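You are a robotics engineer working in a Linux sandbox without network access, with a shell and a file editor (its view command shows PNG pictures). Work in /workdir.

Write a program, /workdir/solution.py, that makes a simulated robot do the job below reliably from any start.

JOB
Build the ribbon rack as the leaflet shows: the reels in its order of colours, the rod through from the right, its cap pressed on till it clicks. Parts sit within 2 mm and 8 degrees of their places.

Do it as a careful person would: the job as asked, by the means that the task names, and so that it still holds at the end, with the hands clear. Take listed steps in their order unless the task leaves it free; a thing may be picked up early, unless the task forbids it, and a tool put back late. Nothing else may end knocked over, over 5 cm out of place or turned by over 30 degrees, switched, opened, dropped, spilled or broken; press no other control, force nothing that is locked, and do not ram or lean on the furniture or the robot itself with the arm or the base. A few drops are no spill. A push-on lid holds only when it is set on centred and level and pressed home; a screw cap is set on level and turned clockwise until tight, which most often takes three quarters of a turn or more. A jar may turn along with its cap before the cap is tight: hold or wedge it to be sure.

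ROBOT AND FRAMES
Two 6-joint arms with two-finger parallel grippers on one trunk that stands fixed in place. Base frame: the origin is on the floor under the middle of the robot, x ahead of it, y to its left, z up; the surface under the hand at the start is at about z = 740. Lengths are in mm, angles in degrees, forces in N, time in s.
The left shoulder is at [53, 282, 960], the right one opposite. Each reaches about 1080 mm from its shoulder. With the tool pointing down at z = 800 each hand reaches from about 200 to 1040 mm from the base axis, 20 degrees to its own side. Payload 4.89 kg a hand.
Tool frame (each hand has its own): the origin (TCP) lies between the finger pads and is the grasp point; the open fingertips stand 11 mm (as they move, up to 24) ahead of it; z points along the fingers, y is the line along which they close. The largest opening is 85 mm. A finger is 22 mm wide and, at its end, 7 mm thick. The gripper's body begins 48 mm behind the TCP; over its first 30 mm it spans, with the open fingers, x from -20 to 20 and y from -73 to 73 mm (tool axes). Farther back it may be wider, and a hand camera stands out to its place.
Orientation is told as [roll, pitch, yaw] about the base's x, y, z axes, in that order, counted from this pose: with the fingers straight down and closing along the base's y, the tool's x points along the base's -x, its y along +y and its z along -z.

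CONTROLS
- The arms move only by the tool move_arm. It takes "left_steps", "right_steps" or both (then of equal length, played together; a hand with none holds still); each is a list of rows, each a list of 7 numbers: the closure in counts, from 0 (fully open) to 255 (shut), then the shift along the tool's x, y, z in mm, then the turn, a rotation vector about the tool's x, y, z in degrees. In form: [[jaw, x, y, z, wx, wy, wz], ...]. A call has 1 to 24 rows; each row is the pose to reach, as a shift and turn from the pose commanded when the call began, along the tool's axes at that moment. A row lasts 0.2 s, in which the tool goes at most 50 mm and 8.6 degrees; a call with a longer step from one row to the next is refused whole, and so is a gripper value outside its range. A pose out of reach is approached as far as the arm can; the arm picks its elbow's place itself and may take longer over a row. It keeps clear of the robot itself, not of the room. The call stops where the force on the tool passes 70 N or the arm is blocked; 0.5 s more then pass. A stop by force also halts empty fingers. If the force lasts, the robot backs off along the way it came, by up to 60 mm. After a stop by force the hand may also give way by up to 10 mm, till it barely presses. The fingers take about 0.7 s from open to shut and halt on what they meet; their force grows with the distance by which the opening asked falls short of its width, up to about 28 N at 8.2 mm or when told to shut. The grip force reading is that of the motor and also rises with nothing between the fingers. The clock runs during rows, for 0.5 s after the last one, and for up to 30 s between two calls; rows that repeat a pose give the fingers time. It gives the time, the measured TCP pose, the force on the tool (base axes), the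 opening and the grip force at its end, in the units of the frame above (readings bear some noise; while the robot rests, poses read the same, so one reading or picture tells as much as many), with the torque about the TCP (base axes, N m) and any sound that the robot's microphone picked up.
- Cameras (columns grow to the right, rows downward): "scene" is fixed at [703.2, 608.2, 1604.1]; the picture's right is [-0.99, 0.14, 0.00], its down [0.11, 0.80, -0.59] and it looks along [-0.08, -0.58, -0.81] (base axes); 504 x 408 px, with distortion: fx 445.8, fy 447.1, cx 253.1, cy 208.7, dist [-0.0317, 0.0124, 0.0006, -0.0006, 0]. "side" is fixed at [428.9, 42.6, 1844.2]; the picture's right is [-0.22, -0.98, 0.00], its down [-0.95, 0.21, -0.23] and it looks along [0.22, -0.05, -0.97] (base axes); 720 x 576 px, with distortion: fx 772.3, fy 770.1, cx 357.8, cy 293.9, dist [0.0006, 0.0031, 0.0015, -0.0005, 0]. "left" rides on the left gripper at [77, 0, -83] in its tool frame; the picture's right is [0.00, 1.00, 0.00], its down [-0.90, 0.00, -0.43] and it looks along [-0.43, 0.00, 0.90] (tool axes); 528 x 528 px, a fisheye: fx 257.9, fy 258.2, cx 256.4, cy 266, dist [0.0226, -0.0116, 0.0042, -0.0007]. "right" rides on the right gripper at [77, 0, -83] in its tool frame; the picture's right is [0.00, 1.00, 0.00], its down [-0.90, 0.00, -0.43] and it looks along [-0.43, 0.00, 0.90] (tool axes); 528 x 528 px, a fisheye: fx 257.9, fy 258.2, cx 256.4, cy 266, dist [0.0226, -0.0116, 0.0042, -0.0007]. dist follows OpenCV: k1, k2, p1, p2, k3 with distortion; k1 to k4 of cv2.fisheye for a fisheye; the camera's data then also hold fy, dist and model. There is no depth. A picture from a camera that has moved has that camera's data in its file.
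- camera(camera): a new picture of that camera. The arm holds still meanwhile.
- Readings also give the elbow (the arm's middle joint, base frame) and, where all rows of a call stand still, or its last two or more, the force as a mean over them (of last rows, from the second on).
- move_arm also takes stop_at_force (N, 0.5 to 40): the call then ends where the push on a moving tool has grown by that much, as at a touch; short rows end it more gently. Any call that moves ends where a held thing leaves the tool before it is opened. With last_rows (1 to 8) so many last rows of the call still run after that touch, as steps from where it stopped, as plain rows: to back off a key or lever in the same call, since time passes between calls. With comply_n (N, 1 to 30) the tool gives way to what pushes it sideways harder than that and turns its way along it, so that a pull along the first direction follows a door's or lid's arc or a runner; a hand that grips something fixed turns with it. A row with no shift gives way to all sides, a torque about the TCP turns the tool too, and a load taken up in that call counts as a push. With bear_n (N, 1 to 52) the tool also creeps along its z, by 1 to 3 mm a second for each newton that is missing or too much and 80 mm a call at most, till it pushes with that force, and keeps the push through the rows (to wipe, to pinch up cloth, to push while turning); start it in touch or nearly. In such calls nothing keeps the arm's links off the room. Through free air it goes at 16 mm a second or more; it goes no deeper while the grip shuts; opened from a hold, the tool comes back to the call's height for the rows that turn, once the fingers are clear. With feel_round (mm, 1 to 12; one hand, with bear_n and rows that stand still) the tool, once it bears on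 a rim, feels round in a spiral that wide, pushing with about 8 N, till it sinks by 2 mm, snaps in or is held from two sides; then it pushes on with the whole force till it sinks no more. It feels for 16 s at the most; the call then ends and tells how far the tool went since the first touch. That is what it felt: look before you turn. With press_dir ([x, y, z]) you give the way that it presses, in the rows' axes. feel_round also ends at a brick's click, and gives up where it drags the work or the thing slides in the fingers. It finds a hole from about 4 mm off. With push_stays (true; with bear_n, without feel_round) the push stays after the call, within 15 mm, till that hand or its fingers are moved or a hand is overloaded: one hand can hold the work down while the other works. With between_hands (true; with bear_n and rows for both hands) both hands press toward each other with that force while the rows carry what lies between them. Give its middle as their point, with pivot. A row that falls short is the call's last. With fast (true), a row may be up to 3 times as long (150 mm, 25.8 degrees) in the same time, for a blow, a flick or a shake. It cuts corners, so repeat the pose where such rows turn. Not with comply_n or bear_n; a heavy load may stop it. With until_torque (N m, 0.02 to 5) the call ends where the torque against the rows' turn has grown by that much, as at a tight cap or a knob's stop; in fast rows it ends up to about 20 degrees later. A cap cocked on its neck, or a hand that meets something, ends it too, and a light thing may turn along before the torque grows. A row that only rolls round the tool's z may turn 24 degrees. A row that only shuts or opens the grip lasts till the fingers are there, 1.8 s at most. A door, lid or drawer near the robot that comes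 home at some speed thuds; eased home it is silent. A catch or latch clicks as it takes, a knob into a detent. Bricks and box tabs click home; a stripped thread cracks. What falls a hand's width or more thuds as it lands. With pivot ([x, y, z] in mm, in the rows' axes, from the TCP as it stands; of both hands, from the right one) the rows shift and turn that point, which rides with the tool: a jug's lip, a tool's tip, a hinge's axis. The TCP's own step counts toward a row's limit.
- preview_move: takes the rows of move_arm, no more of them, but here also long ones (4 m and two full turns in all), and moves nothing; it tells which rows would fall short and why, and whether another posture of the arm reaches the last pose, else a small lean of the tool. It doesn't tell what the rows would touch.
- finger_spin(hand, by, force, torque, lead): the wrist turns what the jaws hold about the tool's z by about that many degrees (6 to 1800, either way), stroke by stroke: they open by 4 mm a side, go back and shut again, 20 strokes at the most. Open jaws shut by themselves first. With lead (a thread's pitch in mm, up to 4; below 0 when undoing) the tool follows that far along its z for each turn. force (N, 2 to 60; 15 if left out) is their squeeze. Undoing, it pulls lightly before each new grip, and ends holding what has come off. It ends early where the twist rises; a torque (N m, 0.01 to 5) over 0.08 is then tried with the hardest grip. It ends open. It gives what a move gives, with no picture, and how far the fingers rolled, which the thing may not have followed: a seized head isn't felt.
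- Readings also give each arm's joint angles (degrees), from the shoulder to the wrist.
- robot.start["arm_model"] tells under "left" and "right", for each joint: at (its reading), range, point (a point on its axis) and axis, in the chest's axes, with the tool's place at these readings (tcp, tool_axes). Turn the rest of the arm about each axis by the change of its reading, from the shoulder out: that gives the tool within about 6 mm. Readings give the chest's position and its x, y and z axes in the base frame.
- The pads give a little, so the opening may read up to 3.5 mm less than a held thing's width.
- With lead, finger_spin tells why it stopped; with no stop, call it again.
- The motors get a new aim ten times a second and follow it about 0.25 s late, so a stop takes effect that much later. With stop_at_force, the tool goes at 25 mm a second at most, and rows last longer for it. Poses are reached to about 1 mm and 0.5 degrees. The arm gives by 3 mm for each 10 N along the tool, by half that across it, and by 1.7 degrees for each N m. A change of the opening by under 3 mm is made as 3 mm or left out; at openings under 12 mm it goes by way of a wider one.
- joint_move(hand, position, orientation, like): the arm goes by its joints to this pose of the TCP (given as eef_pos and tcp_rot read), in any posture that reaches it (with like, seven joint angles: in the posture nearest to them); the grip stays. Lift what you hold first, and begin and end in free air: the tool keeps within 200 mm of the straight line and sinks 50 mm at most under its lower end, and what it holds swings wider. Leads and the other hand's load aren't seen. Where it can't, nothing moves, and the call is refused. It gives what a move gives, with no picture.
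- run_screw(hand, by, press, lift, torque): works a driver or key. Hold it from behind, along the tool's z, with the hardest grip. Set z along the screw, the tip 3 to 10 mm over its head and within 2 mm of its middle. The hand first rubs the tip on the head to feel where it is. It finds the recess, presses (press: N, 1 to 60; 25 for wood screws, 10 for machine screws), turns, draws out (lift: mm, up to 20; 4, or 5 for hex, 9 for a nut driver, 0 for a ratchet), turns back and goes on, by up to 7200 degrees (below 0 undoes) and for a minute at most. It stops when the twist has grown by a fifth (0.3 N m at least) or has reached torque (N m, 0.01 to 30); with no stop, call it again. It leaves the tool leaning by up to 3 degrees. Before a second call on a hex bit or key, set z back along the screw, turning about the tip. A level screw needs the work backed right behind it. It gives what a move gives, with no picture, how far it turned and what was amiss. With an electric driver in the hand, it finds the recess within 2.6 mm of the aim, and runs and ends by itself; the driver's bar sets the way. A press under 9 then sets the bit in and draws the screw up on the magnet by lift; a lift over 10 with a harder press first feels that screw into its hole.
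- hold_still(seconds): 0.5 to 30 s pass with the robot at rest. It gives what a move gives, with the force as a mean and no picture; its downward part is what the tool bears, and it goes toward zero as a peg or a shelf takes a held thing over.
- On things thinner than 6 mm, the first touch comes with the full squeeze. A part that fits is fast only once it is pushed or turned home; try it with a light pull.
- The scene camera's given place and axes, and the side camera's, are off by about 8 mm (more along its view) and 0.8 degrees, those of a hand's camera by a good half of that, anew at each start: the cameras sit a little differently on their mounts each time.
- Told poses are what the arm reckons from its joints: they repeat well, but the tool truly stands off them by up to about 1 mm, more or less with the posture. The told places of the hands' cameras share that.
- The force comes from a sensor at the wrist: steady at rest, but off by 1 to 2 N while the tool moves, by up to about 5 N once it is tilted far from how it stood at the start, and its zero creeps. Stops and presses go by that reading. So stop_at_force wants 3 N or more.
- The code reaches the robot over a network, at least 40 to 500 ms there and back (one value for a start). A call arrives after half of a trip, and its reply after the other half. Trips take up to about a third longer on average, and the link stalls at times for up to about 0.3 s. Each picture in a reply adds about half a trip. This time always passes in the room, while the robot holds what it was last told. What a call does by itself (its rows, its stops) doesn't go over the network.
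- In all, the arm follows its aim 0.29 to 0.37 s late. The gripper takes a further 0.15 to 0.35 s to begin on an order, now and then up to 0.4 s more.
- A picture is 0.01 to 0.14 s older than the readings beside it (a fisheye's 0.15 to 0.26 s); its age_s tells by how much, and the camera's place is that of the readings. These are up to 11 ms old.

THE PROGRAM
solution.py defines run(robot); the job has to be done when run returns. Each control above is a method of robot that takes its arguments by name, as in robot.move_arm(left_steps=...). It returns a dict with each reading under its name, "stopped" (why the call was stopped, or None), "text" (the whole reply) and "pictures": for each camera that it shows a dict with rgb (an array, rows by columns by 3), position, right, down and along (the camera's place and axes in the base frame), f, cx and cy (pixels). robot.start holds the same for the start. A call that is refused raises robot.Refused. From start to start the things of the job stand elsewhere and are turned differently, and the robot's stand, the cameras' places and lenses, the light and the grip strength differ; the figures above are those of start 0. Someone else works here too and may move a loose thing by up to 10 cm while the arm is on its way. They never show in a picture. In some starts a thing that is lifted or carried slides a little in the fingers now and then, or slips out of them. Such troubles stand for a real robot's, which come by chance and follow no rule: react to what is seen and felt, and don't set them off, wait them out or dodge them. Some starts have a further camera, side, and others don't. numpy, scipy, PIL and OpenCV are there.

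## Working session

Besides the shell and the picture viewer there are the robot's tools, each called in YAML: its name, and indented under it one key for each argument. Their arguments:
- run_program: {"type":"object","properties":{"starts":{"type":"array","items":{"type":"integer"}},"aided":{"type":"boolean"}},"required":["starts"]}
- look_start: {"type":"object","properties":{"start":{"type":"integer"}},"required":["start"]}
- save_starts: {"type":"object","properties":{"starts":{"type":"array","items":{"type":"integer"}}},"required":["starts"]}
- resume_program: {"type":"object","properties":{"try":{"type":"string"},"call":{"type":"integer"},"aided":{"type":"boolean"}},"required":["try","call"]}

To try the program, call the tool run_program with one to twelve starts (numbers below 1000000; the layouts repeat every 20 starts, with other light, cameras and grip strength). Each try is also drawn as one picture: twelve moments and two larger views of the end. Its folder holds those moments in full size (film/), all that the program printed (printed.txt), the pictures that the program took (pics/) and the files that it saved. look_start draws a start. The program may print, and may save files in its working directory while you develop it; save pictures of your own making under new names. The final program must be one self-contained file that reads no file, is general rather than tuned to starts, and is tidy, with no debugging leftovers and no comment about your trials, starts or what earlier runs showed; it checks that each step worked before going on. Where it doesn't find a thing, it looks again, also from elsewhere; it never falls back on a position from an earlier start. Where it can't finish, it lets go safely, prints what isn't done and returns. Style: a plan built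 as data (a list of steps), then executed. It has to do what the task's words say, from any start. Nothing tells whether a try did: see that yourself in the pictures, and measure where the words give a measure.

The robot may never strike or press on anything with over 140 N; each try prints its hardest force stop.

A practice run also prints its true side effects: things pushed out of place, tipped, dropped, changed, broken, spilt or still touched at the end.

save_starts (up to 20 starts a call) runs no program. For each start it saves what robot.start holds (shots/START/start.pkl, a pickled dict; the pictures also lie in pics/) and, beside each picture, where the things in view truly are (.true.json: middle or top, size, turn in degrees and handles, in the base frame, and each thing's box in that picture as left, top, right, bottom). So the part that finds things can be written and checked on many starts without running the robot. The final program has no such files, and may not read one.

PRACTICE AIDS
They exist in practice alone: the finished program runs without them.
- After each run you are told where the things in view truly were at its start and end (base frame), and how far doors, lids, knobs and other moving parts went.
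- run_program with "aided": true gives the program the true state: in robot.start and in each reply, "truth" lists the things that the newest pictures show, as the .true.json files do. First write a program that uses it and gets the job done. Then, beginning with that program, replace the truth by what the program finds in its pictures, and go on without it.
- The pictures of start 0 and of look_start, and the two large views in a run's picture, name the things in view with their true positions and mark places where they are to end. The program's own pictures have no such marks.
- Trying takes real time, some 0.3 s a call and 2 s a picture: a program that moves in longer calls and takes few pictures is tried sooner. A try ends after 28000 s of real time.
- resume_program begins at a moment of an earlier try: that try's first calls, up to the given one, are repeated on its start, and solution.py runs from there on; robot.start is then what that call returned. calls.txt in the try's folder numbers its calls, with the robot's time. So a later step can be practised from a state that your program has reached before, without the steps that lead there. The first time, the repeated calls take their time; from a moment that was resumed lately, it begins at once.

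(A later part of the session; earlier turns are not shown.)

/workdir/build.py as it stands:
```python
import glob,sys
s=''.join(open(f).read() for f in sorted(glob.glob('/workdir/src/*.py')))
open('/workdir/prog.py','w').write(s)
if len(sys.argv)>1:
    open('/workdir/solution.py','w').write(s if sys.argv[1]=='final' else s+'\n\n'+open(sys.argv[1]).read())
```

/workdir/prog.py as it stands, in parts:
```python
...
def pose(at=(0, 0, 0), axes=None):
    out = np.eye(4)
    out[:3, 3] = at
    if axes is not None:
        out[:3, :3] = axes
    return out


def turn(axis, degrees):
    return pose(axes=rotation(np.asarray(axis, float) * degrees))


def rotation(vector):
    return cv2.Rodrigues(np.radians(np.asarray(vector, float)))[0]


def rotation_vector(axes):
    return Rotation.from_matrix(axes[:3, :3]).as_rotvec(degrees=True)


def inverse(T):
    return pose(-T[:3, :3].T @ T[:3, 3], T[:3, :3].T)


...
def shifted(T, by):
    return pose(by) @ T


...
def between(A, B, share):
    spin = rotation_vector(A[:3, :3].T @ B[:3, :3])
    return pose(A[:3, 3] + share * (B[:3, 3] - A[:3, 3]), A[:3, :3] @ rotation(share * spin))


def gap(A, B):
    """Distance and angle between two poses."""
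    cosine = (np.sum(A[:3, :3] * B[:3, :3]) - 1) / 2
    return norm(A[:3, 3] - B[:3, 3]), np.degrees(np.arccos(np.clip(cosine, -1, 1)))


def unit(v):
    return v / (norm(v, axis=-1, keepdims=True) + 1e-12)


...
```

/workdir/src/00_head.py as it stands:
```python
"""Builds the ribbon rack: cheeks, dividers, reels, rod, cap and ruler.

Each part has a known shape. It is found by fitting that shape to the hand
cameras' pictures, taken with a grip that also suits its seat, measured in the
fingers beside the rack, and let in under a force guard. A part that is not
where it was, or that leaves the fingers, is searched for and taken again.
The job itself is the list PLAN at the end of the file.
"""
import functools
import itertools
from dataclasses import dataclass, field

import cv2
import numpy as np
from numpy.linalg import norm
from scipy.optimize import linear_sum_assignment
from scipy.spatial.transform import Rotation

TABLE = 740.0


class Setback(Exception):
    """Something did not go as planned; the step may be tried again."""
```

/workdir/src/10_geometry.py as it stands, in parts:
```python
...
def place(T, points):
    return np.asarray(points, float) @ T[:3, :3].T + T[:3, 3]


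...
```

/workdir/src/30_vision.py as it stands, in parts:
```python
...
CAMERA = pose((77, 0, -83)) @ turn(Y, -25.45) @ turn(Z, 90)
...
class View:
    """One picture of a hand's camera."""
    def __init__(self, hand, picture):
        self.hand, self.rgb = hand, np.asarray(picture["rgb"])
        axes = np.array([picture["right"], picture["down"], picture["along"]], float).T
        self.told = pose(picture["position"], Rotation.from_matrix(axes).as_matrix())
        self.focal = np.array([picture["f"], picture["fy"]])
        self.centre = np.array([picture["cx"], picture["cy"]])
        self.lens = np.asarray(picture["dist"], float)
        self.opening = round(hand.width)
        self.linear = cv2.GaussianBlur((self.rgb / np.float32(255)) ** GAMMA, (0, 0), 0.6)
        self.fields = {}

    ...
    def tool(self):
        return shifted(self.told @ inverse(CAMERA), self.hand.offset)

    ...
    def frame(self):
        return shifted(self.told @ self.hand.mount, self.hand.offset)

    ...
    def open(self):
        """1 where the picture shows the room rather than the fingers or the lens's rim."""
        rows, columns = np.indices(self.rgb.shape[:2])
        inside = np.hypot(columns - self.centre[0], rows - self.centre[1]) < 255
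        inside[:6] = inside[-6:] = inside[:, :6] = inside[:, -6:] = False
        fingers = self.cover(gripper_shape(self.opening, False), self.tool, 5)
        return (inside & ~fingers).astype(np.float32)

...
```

```bash
cd /workdir; cat lib0.py; cat dev.py; cat mont.py; cat geo.py
```

```text
import numpy as np, time, pickle, os
from scipy.spatial.transform import Rotation as Rot
R0=np.diag([-1.,1,-1])
def rpy(r,p,y): return Rot.from_euler('xyz',[r,p,y],degrees=True).as_matrix()@R0
class Arm:
    def __init__(s,ctx,name): s.c=ctx; s.n=name; s.jaw=0
    @property
    def p(s): return np.array(s.c.last[s.n+'_eef_pos'],float)
    @property
    def R(s): return rpy(*s.c.last[s.n+'_tcp_rot'])
    def go(s,p,R=None,jaw=None,step=45,astep=8,hold=1,**kw):
        if R is None: R=s.R
        if jaw is not None: s.jaw=jaw
        while True:
            d=s.R.T@(np.array(p,float)-s.p); w=Rot.from_matrix(s.R.T@R).as_rotvec(degrees=True)
            n=int(max(1,np.ceil(np.linalg.norm(d)/step),np.ceil(np.linalg.norm(w)/astep)))
            m=min(n,24-hold)
            rows=[[s.jaw,*(d*(i+1)/n),*(w*(i+1)/n)] for i in range(m)]
            rows+=[rows[-1]]*hold
            rows=[[float(x) for x in r] for r in rows]
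            r=s.c.call('move_arm',**{s.n+'_steps':rows},**kw)
            if m==n or r['stopped']: return r
class Ctx:
    def __init__(s,robot): s.r=robot; s.last=dict(robot.start); s.L=Arm(s,'left'); s.Rr=Arm(s,'right'); s.shots=[]
    def call(s,name,**kw):
        r=getattr(s.r,name)(**kw)
        s.last.update({k:v for k,v in r.items()})
        return r
    def shot(s,cam,tag=''):
        r=s.call('camera',camera=cam)
        d={k:v for k,v in s.last.items() if k not in('pictures','arm_model')}
        d['pic']=r['pictures'][cam]; d['cam']=cam; d['tag']=tag
        s.shots.append(d); return d
    def save(s,name): pickle.dump(s.shots,open(name,'wb'))
CAM=np.array([77,0,-83.]); ALONG=np.array([-.43,0,.903]); ALONG/=np.linalg.norm(ALONG)
def look(arm,target,dist,R):
    p=np.array(target,float)-R@(CAM+ALONG*dist)
    return arm.go(p,R)
import numpy as np, cv2, pickle, sys, time
from numpy.linalg import norm
from scipy.spatial.transform import Rotation
from scipy.ndimage import map_coordinates
from mont import mont
import geo
from geo import V, ortho
from lib0 import rpy
TABLE=740.0
exec(open('/workdir/src/10_geometry.py').read())
np.set_printoptions(precision=2,suppress=True,linewidth=160)
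def tip(w): return np.interp(w,[0,13,35,53,70,85],[24,24.3,23.3,20.7,16.5,11])
def grip(w):
    s=Shape(6); t=tip(w)
    for g in (1,-1):
        a,b=sorted((g*w/2,g*(w/2+7))); s.box(-11,11,a,b,t-38,t)
        a,b=sorted((g*w/2,g*(w/2+14))); s.box(-9,9,a,b,t-44,t-7)
        a,b=sorted((g*max(w/2-20,2),g*75)); s.box(-20,20,a,b,-100,t-37)
    s.box(-20,20,-40,40,-100,-46)
    return s.done()
def measure(v,uv,n,r):
    k=np.arange(-r-1,r+1.01,0.5); t=np.c_[-n[:,1],n[:,0]]
    prof=0
    for o in (-1,0,1):
        q=(uv[:,None]+k[None,:,None]*n[:,None]+o*t[:,None]).astype(np.float32)
        prof=prof+cv2.remap(v.img,q[...,0],q[...,1],cv2.INTER_CUBIC)/3
    g=norm(prof[:,2:]-prof[:,:-2],axis=2); k=k[1:-1]
    q=255*np.maximum(prof,0)**(1/geo.GAMMA); gg=norm(q[:,2:]-q[:,:-2],axis=2)
    pk=(g[:,1:-1]>=g[:,:-2])&(g[:,1:-1]>=g[:,2:])
    sc=gg[:,1:-1]*pk*np.exp(-.5*(k[1:-1]/(r*.7))**2); i=sc.argmax(1)+1; a=np.arange(len(g))
    l,m,h=g[a,i-1],g[a,i],g[a,i+1]
    return k[i]+.5*(l-h)/(2*(l-2*m+h)-1e-9), gg[a,i]*(sc.max(1)>0)
def visible(v,shape,T,others=()):
    Ti=inverse(T); idx=shape.outline(place(Ti,v.p)); P=place(T,shape.points[idx])
    tool=pose(v.shot[v.cam+'_eef_pos'],rpy(*v.shot[v.cam+'_tcp_rot'])); ti=inverse(tool)
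    ok=~grip(v.shot[v.cam+'_width']).hides(place(ti,P),place(ti,v.p),2.0)
    for sh,To in others:
        o=inverse(To); ok&=~sh.hides(place(o,P),place(o,v.p),0.3)
    uv=v.proj(P); ok&=(norm(uv-v.c,axis=1)<235)&(uv.min(1)>8)&(uv.max(1)<520)
    return idx[ok]
def bundle(build,x0,views,sig=None,ranges=(8,6,4,3,2,2,1.5,1.5),verbose=True):
    """build(x)->(list of (shape,T), {cam:cal7})"""
    x=np.array(x0,float); sig=np.full(len(x),10.) if sig is None else np.array(sig,float)
    def setup(x):
        things,cal=build(x)
        for i,v in enumerate(views): v.cal(cal[i] if isinstance(cal,list) else cal[v.cam])
        return things
    for r in ranges:
        things=setup(x); obs=[]
        for vi,v in enumerate(views):
            for ti,(sh,T) in enumerate(things):
                idx=visible(v,sh,T,[t for j,t in enumerate(things) if j!=ti])
                if len(idx)==0: continue
                P=place(T,sh.points[idx]); uv=v.proj(P); t=v.proj(P+sh.tangents[idx]@T[:3,:3].T*.1)-uv
                n=unit(np.c_[-t[:,1],t[:,0]]); off,g=measure(v,uv,n,r)
                w=np.clip((g-3)/15,0,1)*(norm(t,axis=1)>.03)
                obs.append((vi,ti,idx,uv+n*off[:,None],n,w))
        def res(x):
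            th=setup(x)
            return np.concatenate([np.sum((views[vi].proj(place(th[ti][1],th[ti][0].points[idx]))-q)*n,1) for vi,ti,idx,q,n,w in obs])
        r0=res(x); W=np.concatenate([o[5] for o in obs])
        J=np.array([(res(x+1e-4*e)-r0)/1e-4 for e in np.eye(len(x))]).T
        J[np.abs(J)>1e3]=0
        d=np.zeros(len(x))
        for it in range(8):
            e=r0+J@d; w=W/(1+(e/(r/5))**2)**2/.3**2
            H=J.T@(J*w[:,None])+np.diag(1/sig**2); d=-np.linalg.solve(H,J.T@(w*r0)+(x-x0)/sig**2)
        x+=d
    e=res(x)
    if verbose: print('n',len(e),'med',np.median(np.abs(e[W>.3])),'inl',np.mean(np.abs(e[W>.3])<.7))
    return x,np.sqrt(np.diag(np.linalg.inv(H)))
def draw(v,things,scale=3,crop=None):
    im=cv2.resize(v.rgb[:,:,::-1],None,fx=scale,fy=scale,interpolation=cv2.INTER_CUBIC); lo=[1e9,1e9];hi=[0,0]
    for ti,(sh,T) in enumerate(things):
        idx=visible(v,sh,T,[t for j,t in enumerate(things) if j!=ti])
        for p in (v.proj(place(T,sh.points[idx]))+.5)*scale-.5:
            cv2.circle(im,tuple(int(round(a*4)) for a in p),4,(0,255,0),-1,cv2.LINE_AA,2); lo=np.minimum(lo,p);hi=np.maximum(hi,p)
    if crop: return im[crop[1]*scale:crop[3]*scale,crop[0]*scale:crop[2]*scale]
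    if hi[0]==0: return im[:10,:10]
    lo=np.maximum(lo-25,0).astype(int);hi=(hi+25).astype(int)
    return im[lo[1]:hi[1],lo[0]:hi[0]]
import sys,pickle,cv2,numpy as np
def mont(ims,cols,out,scale=1,crop=None):
    o=[]
    for im in ims:
        if crop: im=im[crop[1]:crop[3],crop[0]:crop[2]]
        if scale!=1: im=cv2.resize(im,None,fx=scale,fy=scale,interpolation=cv2.INTER_CUBIC)
        o.append(im)
    h=max(i.shape[0] for i in o); w=max(i.shape[1] for i in o)
    o=[cv2.copyMakeBorder(i,0,h-i.shape[0],0,w-i.shape[1],0) for i in o]
    while len(o)%cols: o.append(o[0]*0)
    cv2.imwrite(out,np.vstack([np.hstack(o[i:i+cols]) for i in range(0,len(o),cols)]))
def bgr(s): return np.ascontiguousarray(s['pic']['rgb'][:,:,::-1])
import numpy as np, cv2, pickle
from scipy.spatial.transform import Rotation as Rot
from scipy.ndimage import map_coordinates
from lib0 import rpy
GAMMA=2.2
class V:
    def __init__(s,shot):
        p=shot['pic']; s.shot=shot; s.cam=shot['cam']; s.rgb=p['rgb']
        s.R0=np.array([p['right'],p['down'],p['along']],float).T
        u,_,vt=np.linalg.svd(s.R0); s.R0=u@vt
        s.p0=np.array(p['position'],float); s.f=np.array([p['f'],p['fy']]); s.c=np.array([p['cx'],p['cy']]); s.k=np.array(p['dist'])
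        s.img=cv2.GaussianBlur((s.rgb.astype(np.float32)/255)**GAMMA,(0,0),0.6)
        s.cal(np.zeros(7))
    def cal(s,x):
        s.R=s.R0@Rot.from_rotvec(x[3:6],degrees=True).as_matrix(); s.p=s.p0+s.R0@x[:3]; s.fs=1+x[6]/100
    def proj(s,P):
        X=(P-s.p)@s.R; r=np.hypot(X[...,0],X[...,1])+1e-9; t=np.arctan2(r,X[...,2]); t2=t*t; k=s.k
        td=t*(1+t2*(k[0]+t2*(k[1]+t2*(k[2]+t2*k[3]))))
        return X[...,:2]*(td/r)[...,None]*s.f*s.fs+s.c
def ortho(v,o,a,b,ra,rb,res=4,grid=10,gamma=0.8):
    A=np.arange(ra[0],ra[1],1/res); B=np.arange(rb[1],rb[0],-1/res)
    P=np.array(o,float)+A[None,:,None]*np.array(a)+B[:,None,None]*np.array(b)
    uv=v.proj(P).astype(np.float32)
    im=cv2.remap(v.rgb[:,:,::-1],uv[...,0],uv[...,1],cv2.INTER_CUBIC)
    im=(255*(im/255.)**gamma).astype(np.uint8); ov=im.copy()
    for x in range(int(np.ceil(ra[0]/grid))*grid,int(ra[1]),grid):
        X=int(round((x-ra[0])*res)); cv2.line(ov,(X,0),(X,im.shape[0]),(0,255,0),1)
        if x%(2*grid)==0: cv2.putText(im,str(x),(X+2,12),0,.4,(0,255,255));cv2.putText(ov,str(x),(X+2,12),0,.4,(0,255,255))
    for y in range(int(np.ceil(rb[0]/grid))*grid,int(rb[1]),grid):
        Y=int(round((rb[1]-y)*res)); cv2.line(ov,(0,Y),(im.shape[1],Y),(0,255,0),1)
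        if y%(2*grid)==0: cv2.putText(im,str(y),(2,Y-2),0,.4,(0,255,255));cv2.putText(ov,str(y),(2,Y-2),0,.4,(0,255,255))
    return cv2.addWeighted(im,.75,ov,.25,0)
```

View /workdir/start0/pics/000_side.png

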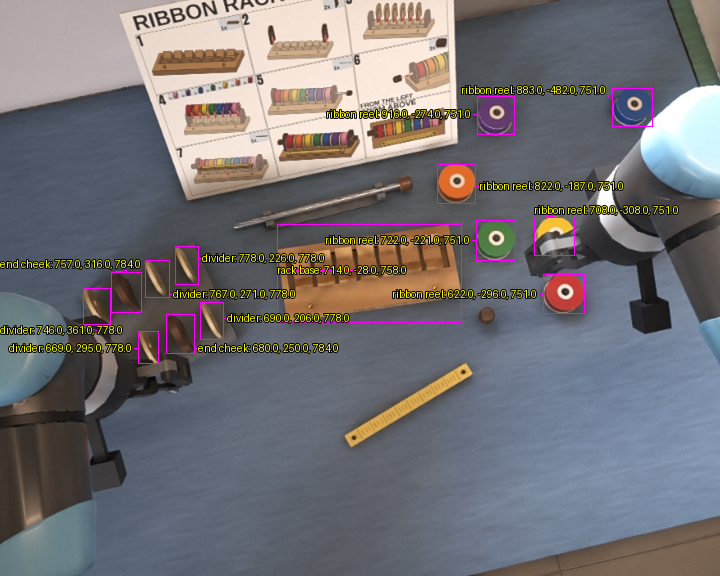

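View /workdir/start0/pics/000_right.png

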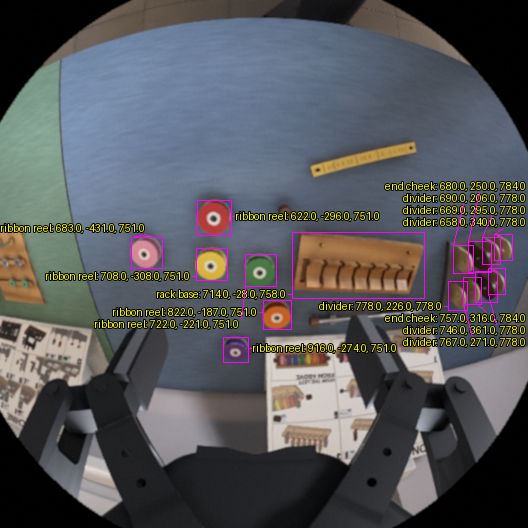

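```bash
cd /workdir; ls runs runs/* | head -80; cat solution.py; python3 - <<'E'
import pickle,json
s=pickle.load(open('shots/0/start.pkl','rb'))
print(s.keys()); print(s['arm_model']); print({k:(v if k!='rgb' else 0) for k,v in s['pictures']['left'].items()})
for i in range(20):
    s=pickle.load(open(f'shots/{i}/start.pkl','rb')); print(i,list(s['pictures']),s['left_eef_pos'],s['left_tcp_rot'],s['right_eef_pos'],s['right_tcp_rot'],s['chest position'])
E
```

```text
runs:
002_start0
003_start0
004_start0
005_start20
005_start21
005_start22
005_start23
005_start24
005_start25

runs/002_start0:
calls.txt
e1.pkl
film
film.png
pics
printed.txt
solution.py

runs/003_start0:
calls.txt
e.pkl
film
film.png
pics
printed.txt
solution.py

runs/004_start0:
calls.txt
e.pkl
film
film.png
pics
printed.txt
solution.py

runs/005_start20:
calls.txt
film
film.png
log.txt
pics
printed.txt
solution.py

runs/005_start21:
calls.txt
film
film.png
log.txt
pics
printed.txt
solution.py

runs/005_start22:
calls.txt
film
film.png
log.txt
pics
printed.txt
solution.py

runs/005_start23:
calls.txt
film
film.png
log.txt
pics
printed.txt
solution.py

runs/005_start24:
calls.txt
film
film.png
log.txt
pics
import sys,os
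sys.path.insert(0,'/workdir')
from lib0 import *
def run(robot):
    c=Ctx(robot); A=c.Rr; L=c.L
    f=open('log.txt','w')
    def P(*a): print(*a,file=f,flush=True)
    T0=[t for t in robot.start['truth']]
    state={'T':T0}
    def chk(tag,r,held=None,arm=None):
        T=c.last['truth']
        if r['stopped']: P(r['time'],tag,'STOP',r['stopped'])
        if 'sound' in r['text'] or 'thud' in r['text']: P(r['time'],tag,[l for l in r['text'].split('\n') if 'sound' in l or 'thud' in l])
        if len(T)!=len(state['T']): P('len',len(T)); state['T']=T; return
        for i,(a,b) in enumerate(zip(state['T'],T)):
            if i!=held and (np.linalg.norm(np.subtract(a['centre'],b['centre']))>2): P(r['time'],tag,'MOVED',i,a['name'],a['centre'],a['yaw'],b['centre'],b['yaw'],b['tilt'],'hands',L.p,A.p)
        state['T']=T
        if held is not None:
            rel=arm.R.T@(np.array(T[held]['centre'])-arm.p)
            if state.get('rel') is not None and np.linalg.norm(rel-state['rel'])>1.8: P(r['time'],tag,'SLID',held,T[held]['name'],state['rel'].round(1),rel.round(1),T[held]['tilt'],r[arm.n+'_width'],r[arm.n+'_grasp_force'])
            state['rel']=rel
    t0=time.time(); n=0
    for i,t in enumerate(T0):
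        if t['name']=='rack base': continue
        reel=t['name']=='ribbon reel'; arm=A if reel else L
        t=c.last['truth'][i]; p=np.array(t['centre'])
        if np.hypot(p[0]-60,abs(p[1])-420)>870 or p[0]>880: continue
        yaw=0 if reel else t['yaw']+90
        R=rpy(0,0,yaw); state['rel']=None
        chk('above',arm.go([p[0],p[1],900],R,jaw=0 if reel else 205))
        p=np.array(c.last['truth'][i]['centre'])
        if c.last['truth'][i]['tilt']>5: continue
        z=764 if reel else t['foot_top_z'][1]+4
        chk('above2',arm.go([p[0],p[1],850],R))
        chk('down',arm.go([p[0],p[1],z],R,step=20))
        chk('grip',arm.go(arm.p,jaw=255,hold=2),i,arm); q=arm.p; n+=1
        chk('lift',arm.go(q+[0,0,30],R,step=10),i,arm)
        chk('lift2',arm.go(q+[0,0,110],R,step=20),i,arm)
        chk('carry',arm.go([450,-250 if reel else 250,900],R,step=30),i,arm)
        chk('carry2',arm.go([550,-150 if reel else 150,900],rpy(0,20,yaw),step=30),i,arm)
        chk('back',arm.go(q+[0,0,110],R,step=30),i,arm)
        if c.last[arm.n+'_width']>2:
            chk('low',arm.go(q+[0,0,25],R,step=30),i,arm)
            chk('set',arm.go(q+[0,0,1],R,step=10,stop_at_force=8),i,arm)
        chk('open',arm.go(arm.p,jaw=0 if reel else 205,hold=3),i,None) if False else arm.go(arm.p,jaw=0 if reel else 205,hold=3)
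        state['T']=c.last['truth']
        chk('up',arm.go([q[0],q[1],900],R))
        if not reel and i==8: arm.go([500,400,1000])
    P('lifts',n,'real',time.time()-t0,'sim',c.last['time'])
dict_keys(['stopped', 'text', 'time', 'left_eef_pos', 'left_tcp_rot', 'left_force', 'left_torque', 'left_width', 'left_grasp_force', 'left_joint angles', 'left_elbow', 'right_eef_pos', 'right_tcp_rot', 'right_force', 'right_torque', 'right_width', 'right_grasp_force', 'right_joint angles', 'right_elbow', 'chest position', 'chest axes', 'pictures', 'arm_model'])
{'left': {'at': [3.03, 4.26, 0.0, 97.93, 102.23, 89.97, 3.04], 'range': [[-170.0, 170.0], [-95.0, 112.0], [0.0, 0.0], [2.0, 164.0], [-66.0, 273.0], [-170.0, 170.0], [-175.0, 175.0]], 'point': [[60.0, 420.0, 0.0], [52.7, 282.2, 0.0], [52.7, 282.2, 0.0], [91.2, 411.3, 423.8], [473.8, 391.1, 341.0], [467.1, 264.3, 341.0], [567.0, 258.9, 241.1]], 'axis': [[0.0, 0.0, -1.0], [0.0529, 0.9986, 0.0], [0.0, 0.0, 0.0], [0.0529, 0.9986, 0.0], [-0.0529, -0.9986, 0.0], [0.9986, -0.0529, 0.0007], [-0.0006, 0.0006, 1.0]], 'slides': [False, False, False, False, False, False, False], 'tcp': [567.1, 258.8, 99.0], 'tool_axes': [[-1.0, -0.0002, -0.0006], [-0.0002, 1.0, -0.0006], [0.0006, -0.0006, -1.0]]}, 'right': {'at': [6.2, 8.15, 0.0, 88.79, 96.91, 89.96, 6.28], 'range': [[-170.0, 170.0], [-95.0, 112.0], [0.0, 0.0], [2.0, 164.0], [-66.0, 273.0], [-170.0, 170.0], [-175.0, 175.0]], 'point': [[60.0, -420.0, 0.0], [45.1, -282.8, 0.0], [45.1, -282.8, 0.0], [119.2, -406.5, 420.7], [506.0, -364.5, 373.3], [492.3, -238.3, 373.3], [591.7, -227.4, 273.3]], 'axis': [[0.0, 0.0, 1.0], [-0.108, 0.9942, 0.0], [0.0, 0.0, 0.0], [-0.108, 0.9942, 0.0], [0.108, -0.9942, 0.0], [-0.9942, -0.108, 0.0005], [-0.0006, 0.0006, -1.0]], 'slides': [False, False, False, False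, False, False, False], 'tcp': [591.6, -227.3, 131.2], 'tool_axes': [[-1.0, 0.0013, 0.0006], [0.0013, 1.0, 0.0006], [-0.0006, 0.0006, -1.0]]}}
{'position': array([ 490.7,  258.6, 1141.2]), 'right': array([-1.0e-04,  1.0e+00, -1.3e-03]), 'down': array([9.029e-01, 6.000e-04, 4.299e-01]), 'along': array([ 0.4299, -0.0011, -0.9029]), 'f': 257.9, 'cx': 256.4, 'cy': 266.0, 'fy': 258.2, 'dist': array([ 0.0226, -0.0116,  0.0042, -0.0007]), 'model': 'fisheye', 'age_s': 0.185, 'rgb': 0}
0 ['scene', 'right', 'left', 'side'] [567.1, 258.9, 1059.0] [0.0, 0.0, 0.0] [591.6, -227.6, 1091.2] [0.0, 0.0, -0.1] [-0.1, 0.0, 960.0]
1 ['scene', 'right', 'left', 'side'] [656.4, 359.4, 1079.3] [0.1, 0.0, 0.0] [535.8, -163.9, 1042.2] [0.0, 0.0, 0.1] [-0.1, 0.0, 960.0]
2 ['scene', 'right', 'left', 'side'] [582.6, 329.7, 1054.3] [0.0, 0.0, 0.0] [543.0, -138.9, 1070.7] [0.1, 0.0, 0.0] [-0.0, 0.1, 959.9]
3 ['scene', 'right', 'left', 'side'] [673.7, 300.1, 1067.0] [0.0, 0.0, 0.0] [544.9, -239.1, 1014.0] [0.0, 0.0, 0.1] [-0.1, 0.0, 960.0]
4 ['scene', 'right', 'left', 'side'] [635.7, 248.9, 1056.1] [0.0, 0.0, 0.1] [626.6, -376.1, 1060.5] [-0.1, 0.0, 0.1] [-0.1, 0.1, 959.8]
5 ['scene', 'right', 'left', 'side'] [550.9, 360.6, 1055.7] [0.0, 0.1, 0.1] [543.3, -139.1, 1065.8] [0.0, -0.1, 0.0] [-0.1, -0.1, 960.0]
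6 ['scene', 'right', 'left', 'side'] [570.6, 301.1, 1069.8] [0.0, 0.0, 0.0] [624.7, -267.5, 1015.6] [0.0, 0.0, 0.0] [0.0, -0.0, 960.1]
7 ['scene', 'right', 'left', 'side'] [521.8, 286.6, 987.9] [0.0, 0.0, 0.0] [532.8, -174.3, 1082.3] [0.0, 0.0, -0.1] [-0.1, -0.0, 959.9]
8 ['scene', 'right', 'left', 'side'] [480.0, 347.6, 1082.1] [0.0, 0.0, 0.1] [545.0, -130.8, 1086.3] [0.1, -0.1, 0.0] [-0.1, 0.0, 960.1]
9 ['scene', 'right', 'left', 'side'] [663.1, 262.5, 1084.4] [0.0, 0.0, 0.1] [525.6, -303.9, 1069.2] [0.0, 0.0, 0.0] [0.0, -0.1, 959.9]
10 ['scene', 'right', 'left', 'side'] [660.5, 377.0, 991.1] [0.0, 0.1, 0.0] [643.9, -275.6, 1044.4] [0.0, -0.1, 0.0] [-0.1, -0.1, 960.0]
11 ['scene', 'right', 'left', 'side'] [676.1, 201.9, 1020.1] [-0.1, 0.0, 0.0] [693.8, -260.0, 989.3] [0.1, 0.1, 0.0] [-0.2, 0.1, 960.1]
12 ['scene', 'right', 'left', 'side'] [560.0, 282.9, 1064.4] [-0.1, -0.1, 0.0] [633.7, -192.4, 1067.9] [0.0, 0.0, 0.0] [0.0, -0.1, 960.1]
13 ['scene', 'right', 'left', 'side'] [518.4, 403.1, 1061.1] [0.0, 0.0, 0.0] [544.5, -134.0, 993.3] [0.2, 0.2, -0.1] [0.1, 0.0, 959.9]
14 ['scene', 'right', 'left', 'side'] [641.1, 214.6, 1069.3] [0.0, 0.0, 0.0] [578.1, -231.2, 1024.3] [0.0, 0.0, 0.0] [0.1, 0.1, 960.0]
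15 ['scene', 'right', 'left', 'side'] [649.7, 209.6, 1042.6] [0.0, 0.0, 0.0] [678.4, -277.4, 1041.6] [0.0, 0.0, 0.0] [0.1, 0.1, 959.8]
16 ['scene', 'right', 'left', 'side'] [675.6, 299.6, 1044.0] [0.0, 0.0, 0.0] [683.6, -260.1, 1008.0] [-0.1, -0.1, 0.2] [0.1, -0.0, 959.9]
17 ['scene', 'right', 'left', 'side'] [541.8, 142.3, 1060.3] [0.4, -0.2, 0.0] [538.8, -295.9, 1027.5] [0.0, 0.0, 0.0] [0.0, -0.0, 960.0]
18 ['scene', 'right', 'left', 'side'] [585.5, 217.5, 1055.8] [0.0, 0.0, 0.0] [629.7, -273.1, 1036.7] [0.0, 0.0, 0.0] [0.0, 0.0, 959.8]
19 ['scene', 'right', 'left', 'side'] [678.6, 282.0, 1038.4] [0.0, 0.0, 0.0] [512.3, -227.6, 1042.4] [0.0, 0.1, 0.0] [-0.0, 0.1, 960.1]
```

```bash
cd /workdir; cat > src/40_arm.py <<'E'
# --------------------------------------------------------------------------
# Arms
# --------------------------------------------------------------------------
DOWN = np.diag([-1.0, 1.0, -1.0])
MIRROR = np.diag([1.0, -1.0, 1.0, 1.0])
FOOT = np.array([60.0, -420.0, 960.0])          # of the right arm; the left one is its mirror image
UPPER_ARM, FOREARM, WRIST_SIDE, WRIST_LINK, HAND_LENGTH = 425.0, 392.0, 134.0, 100.0, 242.0
LINK_RADIUS = 62.0
SHUT = 255


class Link:
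    """The robot's controls and its newest readings."""

    def __init__(self, robot):
        self.robot, self.readings = robot, dict(robot.start)

    def call(self, control, **arguments):
        reply = getattr(self.robot, control)(**arguments)
        self.readings.update(reply)
        return reply


@dataclass
class Posture:
    roll: float                     # the last joint's angle
    strain: float                   # grows toward the limits of reach; 1 at the limit
    joints: np.ndarray              # points along the forearm and the wrist


def wrist_axes(at, z):
    """For the right arm: the wrist's middle, the arm's sideways axis and the wrist link's direction."""
    wrist = at - HAND_LENGTH * z
    x, y, _ = wrist - FOOT
    swing = np.arctan2(y, x) - np.arcsin(min(1.0, WRIST_SIDE / np.hypot(x, y)))
    side = np.array([-np.sin(swing), np.cos(swing), 0])
    return wrist, side, unit(np.cross(z, side))


def spaced(start, goals, mm):
    """The way through some poses in steps that suit a row."""
    path = []
    for goal in goals:
        distance, angle = gap(start, goal)
        count = int(max(distance / mm, angle / 6.8, 0.001) + 0.9999)
        path += [between(start, goal, (i + 1) / count) for i in range(count)]
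        start = goal
    return path


class Hand:
    def __init__(self, link, side):
        self.link, self.side = link, side
        self.mount, self.offset = pose(), np.zeros(3)
        self.jaw = 0
        self.load = None            # the thing in the fingers
        self.held = None            # its pose in the tool's frame

    def reading(self, name):
        return self.link.readings[f"{self.side}_{name}"]

    @property
    def tool(self):
        axes = Rotation.from_euler("xyz", self.reading("tcp_rot"), degrees=True).as_matrix() @ DOWN
        return pose(self.reading("eef_pos") + self.offset, axes)

    @property
    def width(self):
        return self.reading("width")

    def sided(self, tool):
        """Turns a pose of the right hand into this hand's, and back."""
        return MIRROR @ tool @ MIRROR if self.side == "left" else tool

    def posture(self, tool):
        tool = self.sided(tool)
        x, z = tool[:3, 0], tool[:3, 2]
        wrist, side, link = wrist_axes(tool[:3, 3], z)
        end = wrist - WRIST_LINK * link - WRIST_SIDE * side
        span = min(norm(end - FOOT), UPPER_ARM + FOREARM)
        along = (UPPER_ARM ** 2 - FOREARM ** 2 + span ** 2) / (2 * span)
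        toward = unit(end - FOOT)
        elbow = FOOT + along * toward + np.sqrt(max(UPPER_ARM ** 2 - along ** 2, 0)) * np.cross(toward, side)
        roll = np.degrees(np.arctan2(np.cross(x, link) @ z, -link @ x))
        strain = max(abs(roll) / 168, (norm(end - FOOT) - 400) / 400, 250 / span, abs(z @ side) / 0.96,
                     260 / norm((wrist - FOOT)[:2]))
        joints = np.array([wrist + 50 * z, wrist, wrist - WRIST_LINK * link, end, (2 * end + elbow) / 3])
        return Posture(roll, strain, joints * self.sided(pose((1, 1, 1)))[:3, 3])

    def sweep(self, start, goal):
        """Poses on the straight way between two, turning as the wrist can."""
        first, last = self.posture(start).roll, self.posture(goal).roll
        start, goal = self.sided(start), self.sided(goal)
        distance, angle = gap(start, goal)
        path = []
        for share in np.linspace(0, 1, int(max(distance / 15, abs(last - first) / 6, angle / 6)) + 2):
            at, z = (start[:3, k] + share * (goal[:3, k] - start[:3, k]) for k in (3, 2))
            z = unit(z)
            x = rotation(z * (first + share * (last - first))) @ -wrist_axes(at, z)[2]
            path.append(self.sided(pose(at, np.array([x, np.cross(z, x), z]).T)))
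        return np.array(path)

    def rows(self, path):
        """As many of the path's first poses as one call takes."""
        back = inverse(self.tool)
        steps = itertools.takewhile(lambda step: gap(step, pose())[1] < 120, (back @ p for p in path[:24]))
        return [[self.jaw, *map(float, step[:3, 3]), *map(float, rotation_vector(step))] for step in steps]

    def move(self, *goals, mm=45, guard=None):
        """Goes straight through some poses. Tells whether a touch or a jam ended that early."""
        path = [*goals, goals[-1], goals[-1]]
        options = {"stop_at_force": guard} if guard else {}
        for _ in range(20):
            path = spaced(self.tool, path, mm)
            rows = self.rows(path)
            stopped = self.link.call("move_arm", **{f"{self.side}_steps": rows}, **options)["stopped"]
            self.check_load()
            path = path[len(rows):]
            if stopped or len(path) < 2:
                return bool(stopped)
        return True

    def check_load(self):
        if self.load and self.width < self.load.kind.width - 5:
            raise Dropped(f"the {self.load.name} left the {self.side} hand")

    def set_jaw(self, opening):
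        self.jaw = int(np.clip(SHUT * (1 - opening / 85), 0, SHUT))

    def fingers(self, opening):
        self.set_jaw(opening)
        self.link.call("move_arm", **{f"{self.side}_steps": [[self.jaw, 0, 0, 0, 0, 0, 0]] * 2})

    def look(self):
        view = View(self, self.link.call("camera", camera=self.side)["pictures"][self.side])
        self.check_load()
        return view


E
python3 - <<'E'
import re
s=open('src/00_head.py').read()
s=s.replace('''    """Something did not go as planned; the step may be tried again."""
''','''    """Something did not go as planned; the step may be tried again."""


class Dropped(Setback):
    """A part has left the fingers."""
''')
open('src/00_head.py','w').write(s)
s=open('src/30_vision.py').read()
s=s.replace('''        axes = np.array([picture["right"], picture["down"], picture["along"]], float).T
        self.told = pose(picture["position"], Rotation.from_matrix(axes).as_matrix())
''','''        axes = np.array([picture["right"], picture["down"], picture["along"]], float).T
        self.told = pose(hand.reading("eef_pos"), Rotation.from_matrix(axes).as_matrix() @ CAMERA[:3, :3].T)
''')
s=s.replace('''        return shifted(self.told @ inverse(CAMERA), self.hand.offset)''','''        return shifted(self.told, self.hand.offset)''')
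s=s.replace('''        return shifted(self.told @ self.hand.mount, self.hand.offset)''','''        return self.tool @ CAMERA @ self.hand.mount''')
open('src/30_vision.py','w').write(s)
E
python3 build.py
cat > t_ik.py <<'E'
from prog import *
import pickle
class R: pass
for f in ('runs/003_start0/e.pkl','runs/004_start0/e.pkl'):
  for s in pickle.load(open(f,'rb'))[::3]:
    r=R(); r.start=s; L=Link(r); h=Hand(L,s['cam']); p=h.posture(h.tool)
    v=View(h,s['pic'])
    print(s['cam'],s[s['cam']+'_joint angles'],round(p.roll,1),round(p.strain,2),(3*p.joints[4]-2*p.joints[3]).round(),s[s['cam']+'_elbow'],np.round(gap(v.tool,h.tool),2),(v.eye-s['pic']['position']).round(1))
    sw=h.sweep(h.tool,h.tool@turn(Z,30)); assert gap(sw[0],h.tool)[1]<.1 and gap(sw[-1],h.tool@turn(Z,30))[1]<.1
E
python3 t_ik.py
```

```text
right [21.1, 43.0, 0.0, 72.8, 115.7, 90.0, 21.2] 21.2 0.65 [ 331. -316. 1271.] [328.1, -309.0, 1270.9] [0.   0.05] [ 0.4 -0.4  0.4]
right [21.8, 79.3, 0.0, 4.5, 61.0, 81.0, 19.9] 19.9 1.04 [ 448. -265. 1038.] [445.0, -258.1, 1039.0] [0.   0.07] [ 0.4 -0.1 -0. ]
right [1.8, 37.4, 0.0, 92.8, 131.4, 65.4, -88.0] -88.0 0.52 [ 318. -412. 1298.] [318.1, -405.0, 1298.0] [0.   0.04] [ 0.7 -0.4  0. ]
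right [12.3, 32.6, 0.0, 101.8, 134.5, 90.2, 12.2] 12.2 0.48 [ 284. -371. 1318.] [282.0, -363.9, 1318.1] [0.   0.06] [ 0.6 -0.1  0.3]
right [23.9, 42.7, 0.0, 80.0, 99.7, 80.1, 21.9] 21.9 0.57 [ 324. -303. 1272.] [320.9, -297.1, 1272.1] [0.   0.02] [ 0.6 -0.2  0.6]
right [-1.5, 29.2, 0.0, 137.1, 201.4, 89.2, -1.2] -1.2 0.83 [ 267. -425. 1331.] [267.1, -418.0, 1330.9] [0.  0.1] [ 0.8 -0.2  0.4]
right [21.8, 47.7, 0.0, 70.0, 150.7, 102.3, 18.1] 18.1 0.67 [ 352. -303. 1246.] [349.2, -297.0, 1246.2] [0.  0.1] [ 0.4 -0.1  0.3]
left [0.3, 30.4, 0.0, 89.6, 119.8, 90.0, 0.3] 0.3 0.45 [ 275.  419. 1327.] [274.9, 412.2, 1327.1] [0.   0.08] [-0.7  0.5  0.4]
left [7.0, 9.2, 0.0, 106.4, 125.5, 35.6, -77.7] -77.6 0.85 [ 128.  412. 1379.] [127.0, 405.1, 1378.9] [0.   0.11] [-0.3  0.3  0.6]
right [17.7, 16.1, 0.0, 100.6, 116.5, 89.9, -72.4] -72.4 0.48 [ 172. -384. 1368.] [170.1, -378.0, 1367.9] [0.  0.1] [ 0.5 -0.4  0.2]
left [7.0, 9.2, 0.0, 106.4, 125.6, 35.6, -77.7] -77.8 0.85 [ 128.  412. 1379.] [127.0, 405.1, 1378.9] [0.   0.09] [-0.4  0.2  0.6]
right [20.4, 50.7, 0.0, 71.0, 121.6, 90.1, -65.9] -65.8 0.66 [ 368. -305. 1229.] [366.0, -299.0, 1229.1] [0.   0.08] [ 0.5 -0.4  0.2]
```

```bash
cd /workdir; cat > tail_survey.py <<'E'
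def run(robot):
    import pickle
    link=Link(robot); shots=[]
    def keep(h,pic,tag):
        d={k:v for k,v in link.readings.items() if k not in('pictures','arm_model')}
        d.update(pic=pic,cam=h.side,tag=tag); shots.append(d)
    L,R=Hand(link,'left'),Hand(link,'right')
    for h in (L,R): keep(h,robot.start['pictures'][h.side],'start')
    def shot(h,tag): keep(h,link.call('camera',camera=h.side)['pictures'][h.side],tag)
    base=[t for t in robot.start['truth'] if t['name']=='rack base'][0]
    b=np.array(base['centre'],float)
    for h,ys in ((R,(-180,-460)),(L,(100,380))):
        for x,y in ((500,ys[0]),(760,ys[0]),(760,ys[1]),(500,ys[1])):
            h.move(pose((x,y,975),DOWN)); shot(h,'survey')
        h.move(h.sided(pose((420,-520,1020),DOWN)))
    for h in (R,L):
        for yaw,tilt in ((-80,0),(-35,25),(0,-20),(45,10),(90,-10)):
            T=h.sided(turn(Z,yaw)@turn(Y,-tilt)@pose(axes=DOWN))
            T=shifted(T,b-place(T@CAMERA,(0,-20,220)))
            p=h.posture(T)
            if p.strain<1 and p.joints[:,2].min()>900 and T[0,3]<800:
                h.move(*h.sweep(h.tool,T)[::2],T); shot(h,'calib')
        T=h.sided(pose((420,-520,1020),DOWN))
        h.move(*h.sweep(h.tool,T)[::2],T)
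    pickle.dump(shots,open('e.pkl','wb'))
E
python3 build.py tail_survey.py
```

```text
(no output)
```

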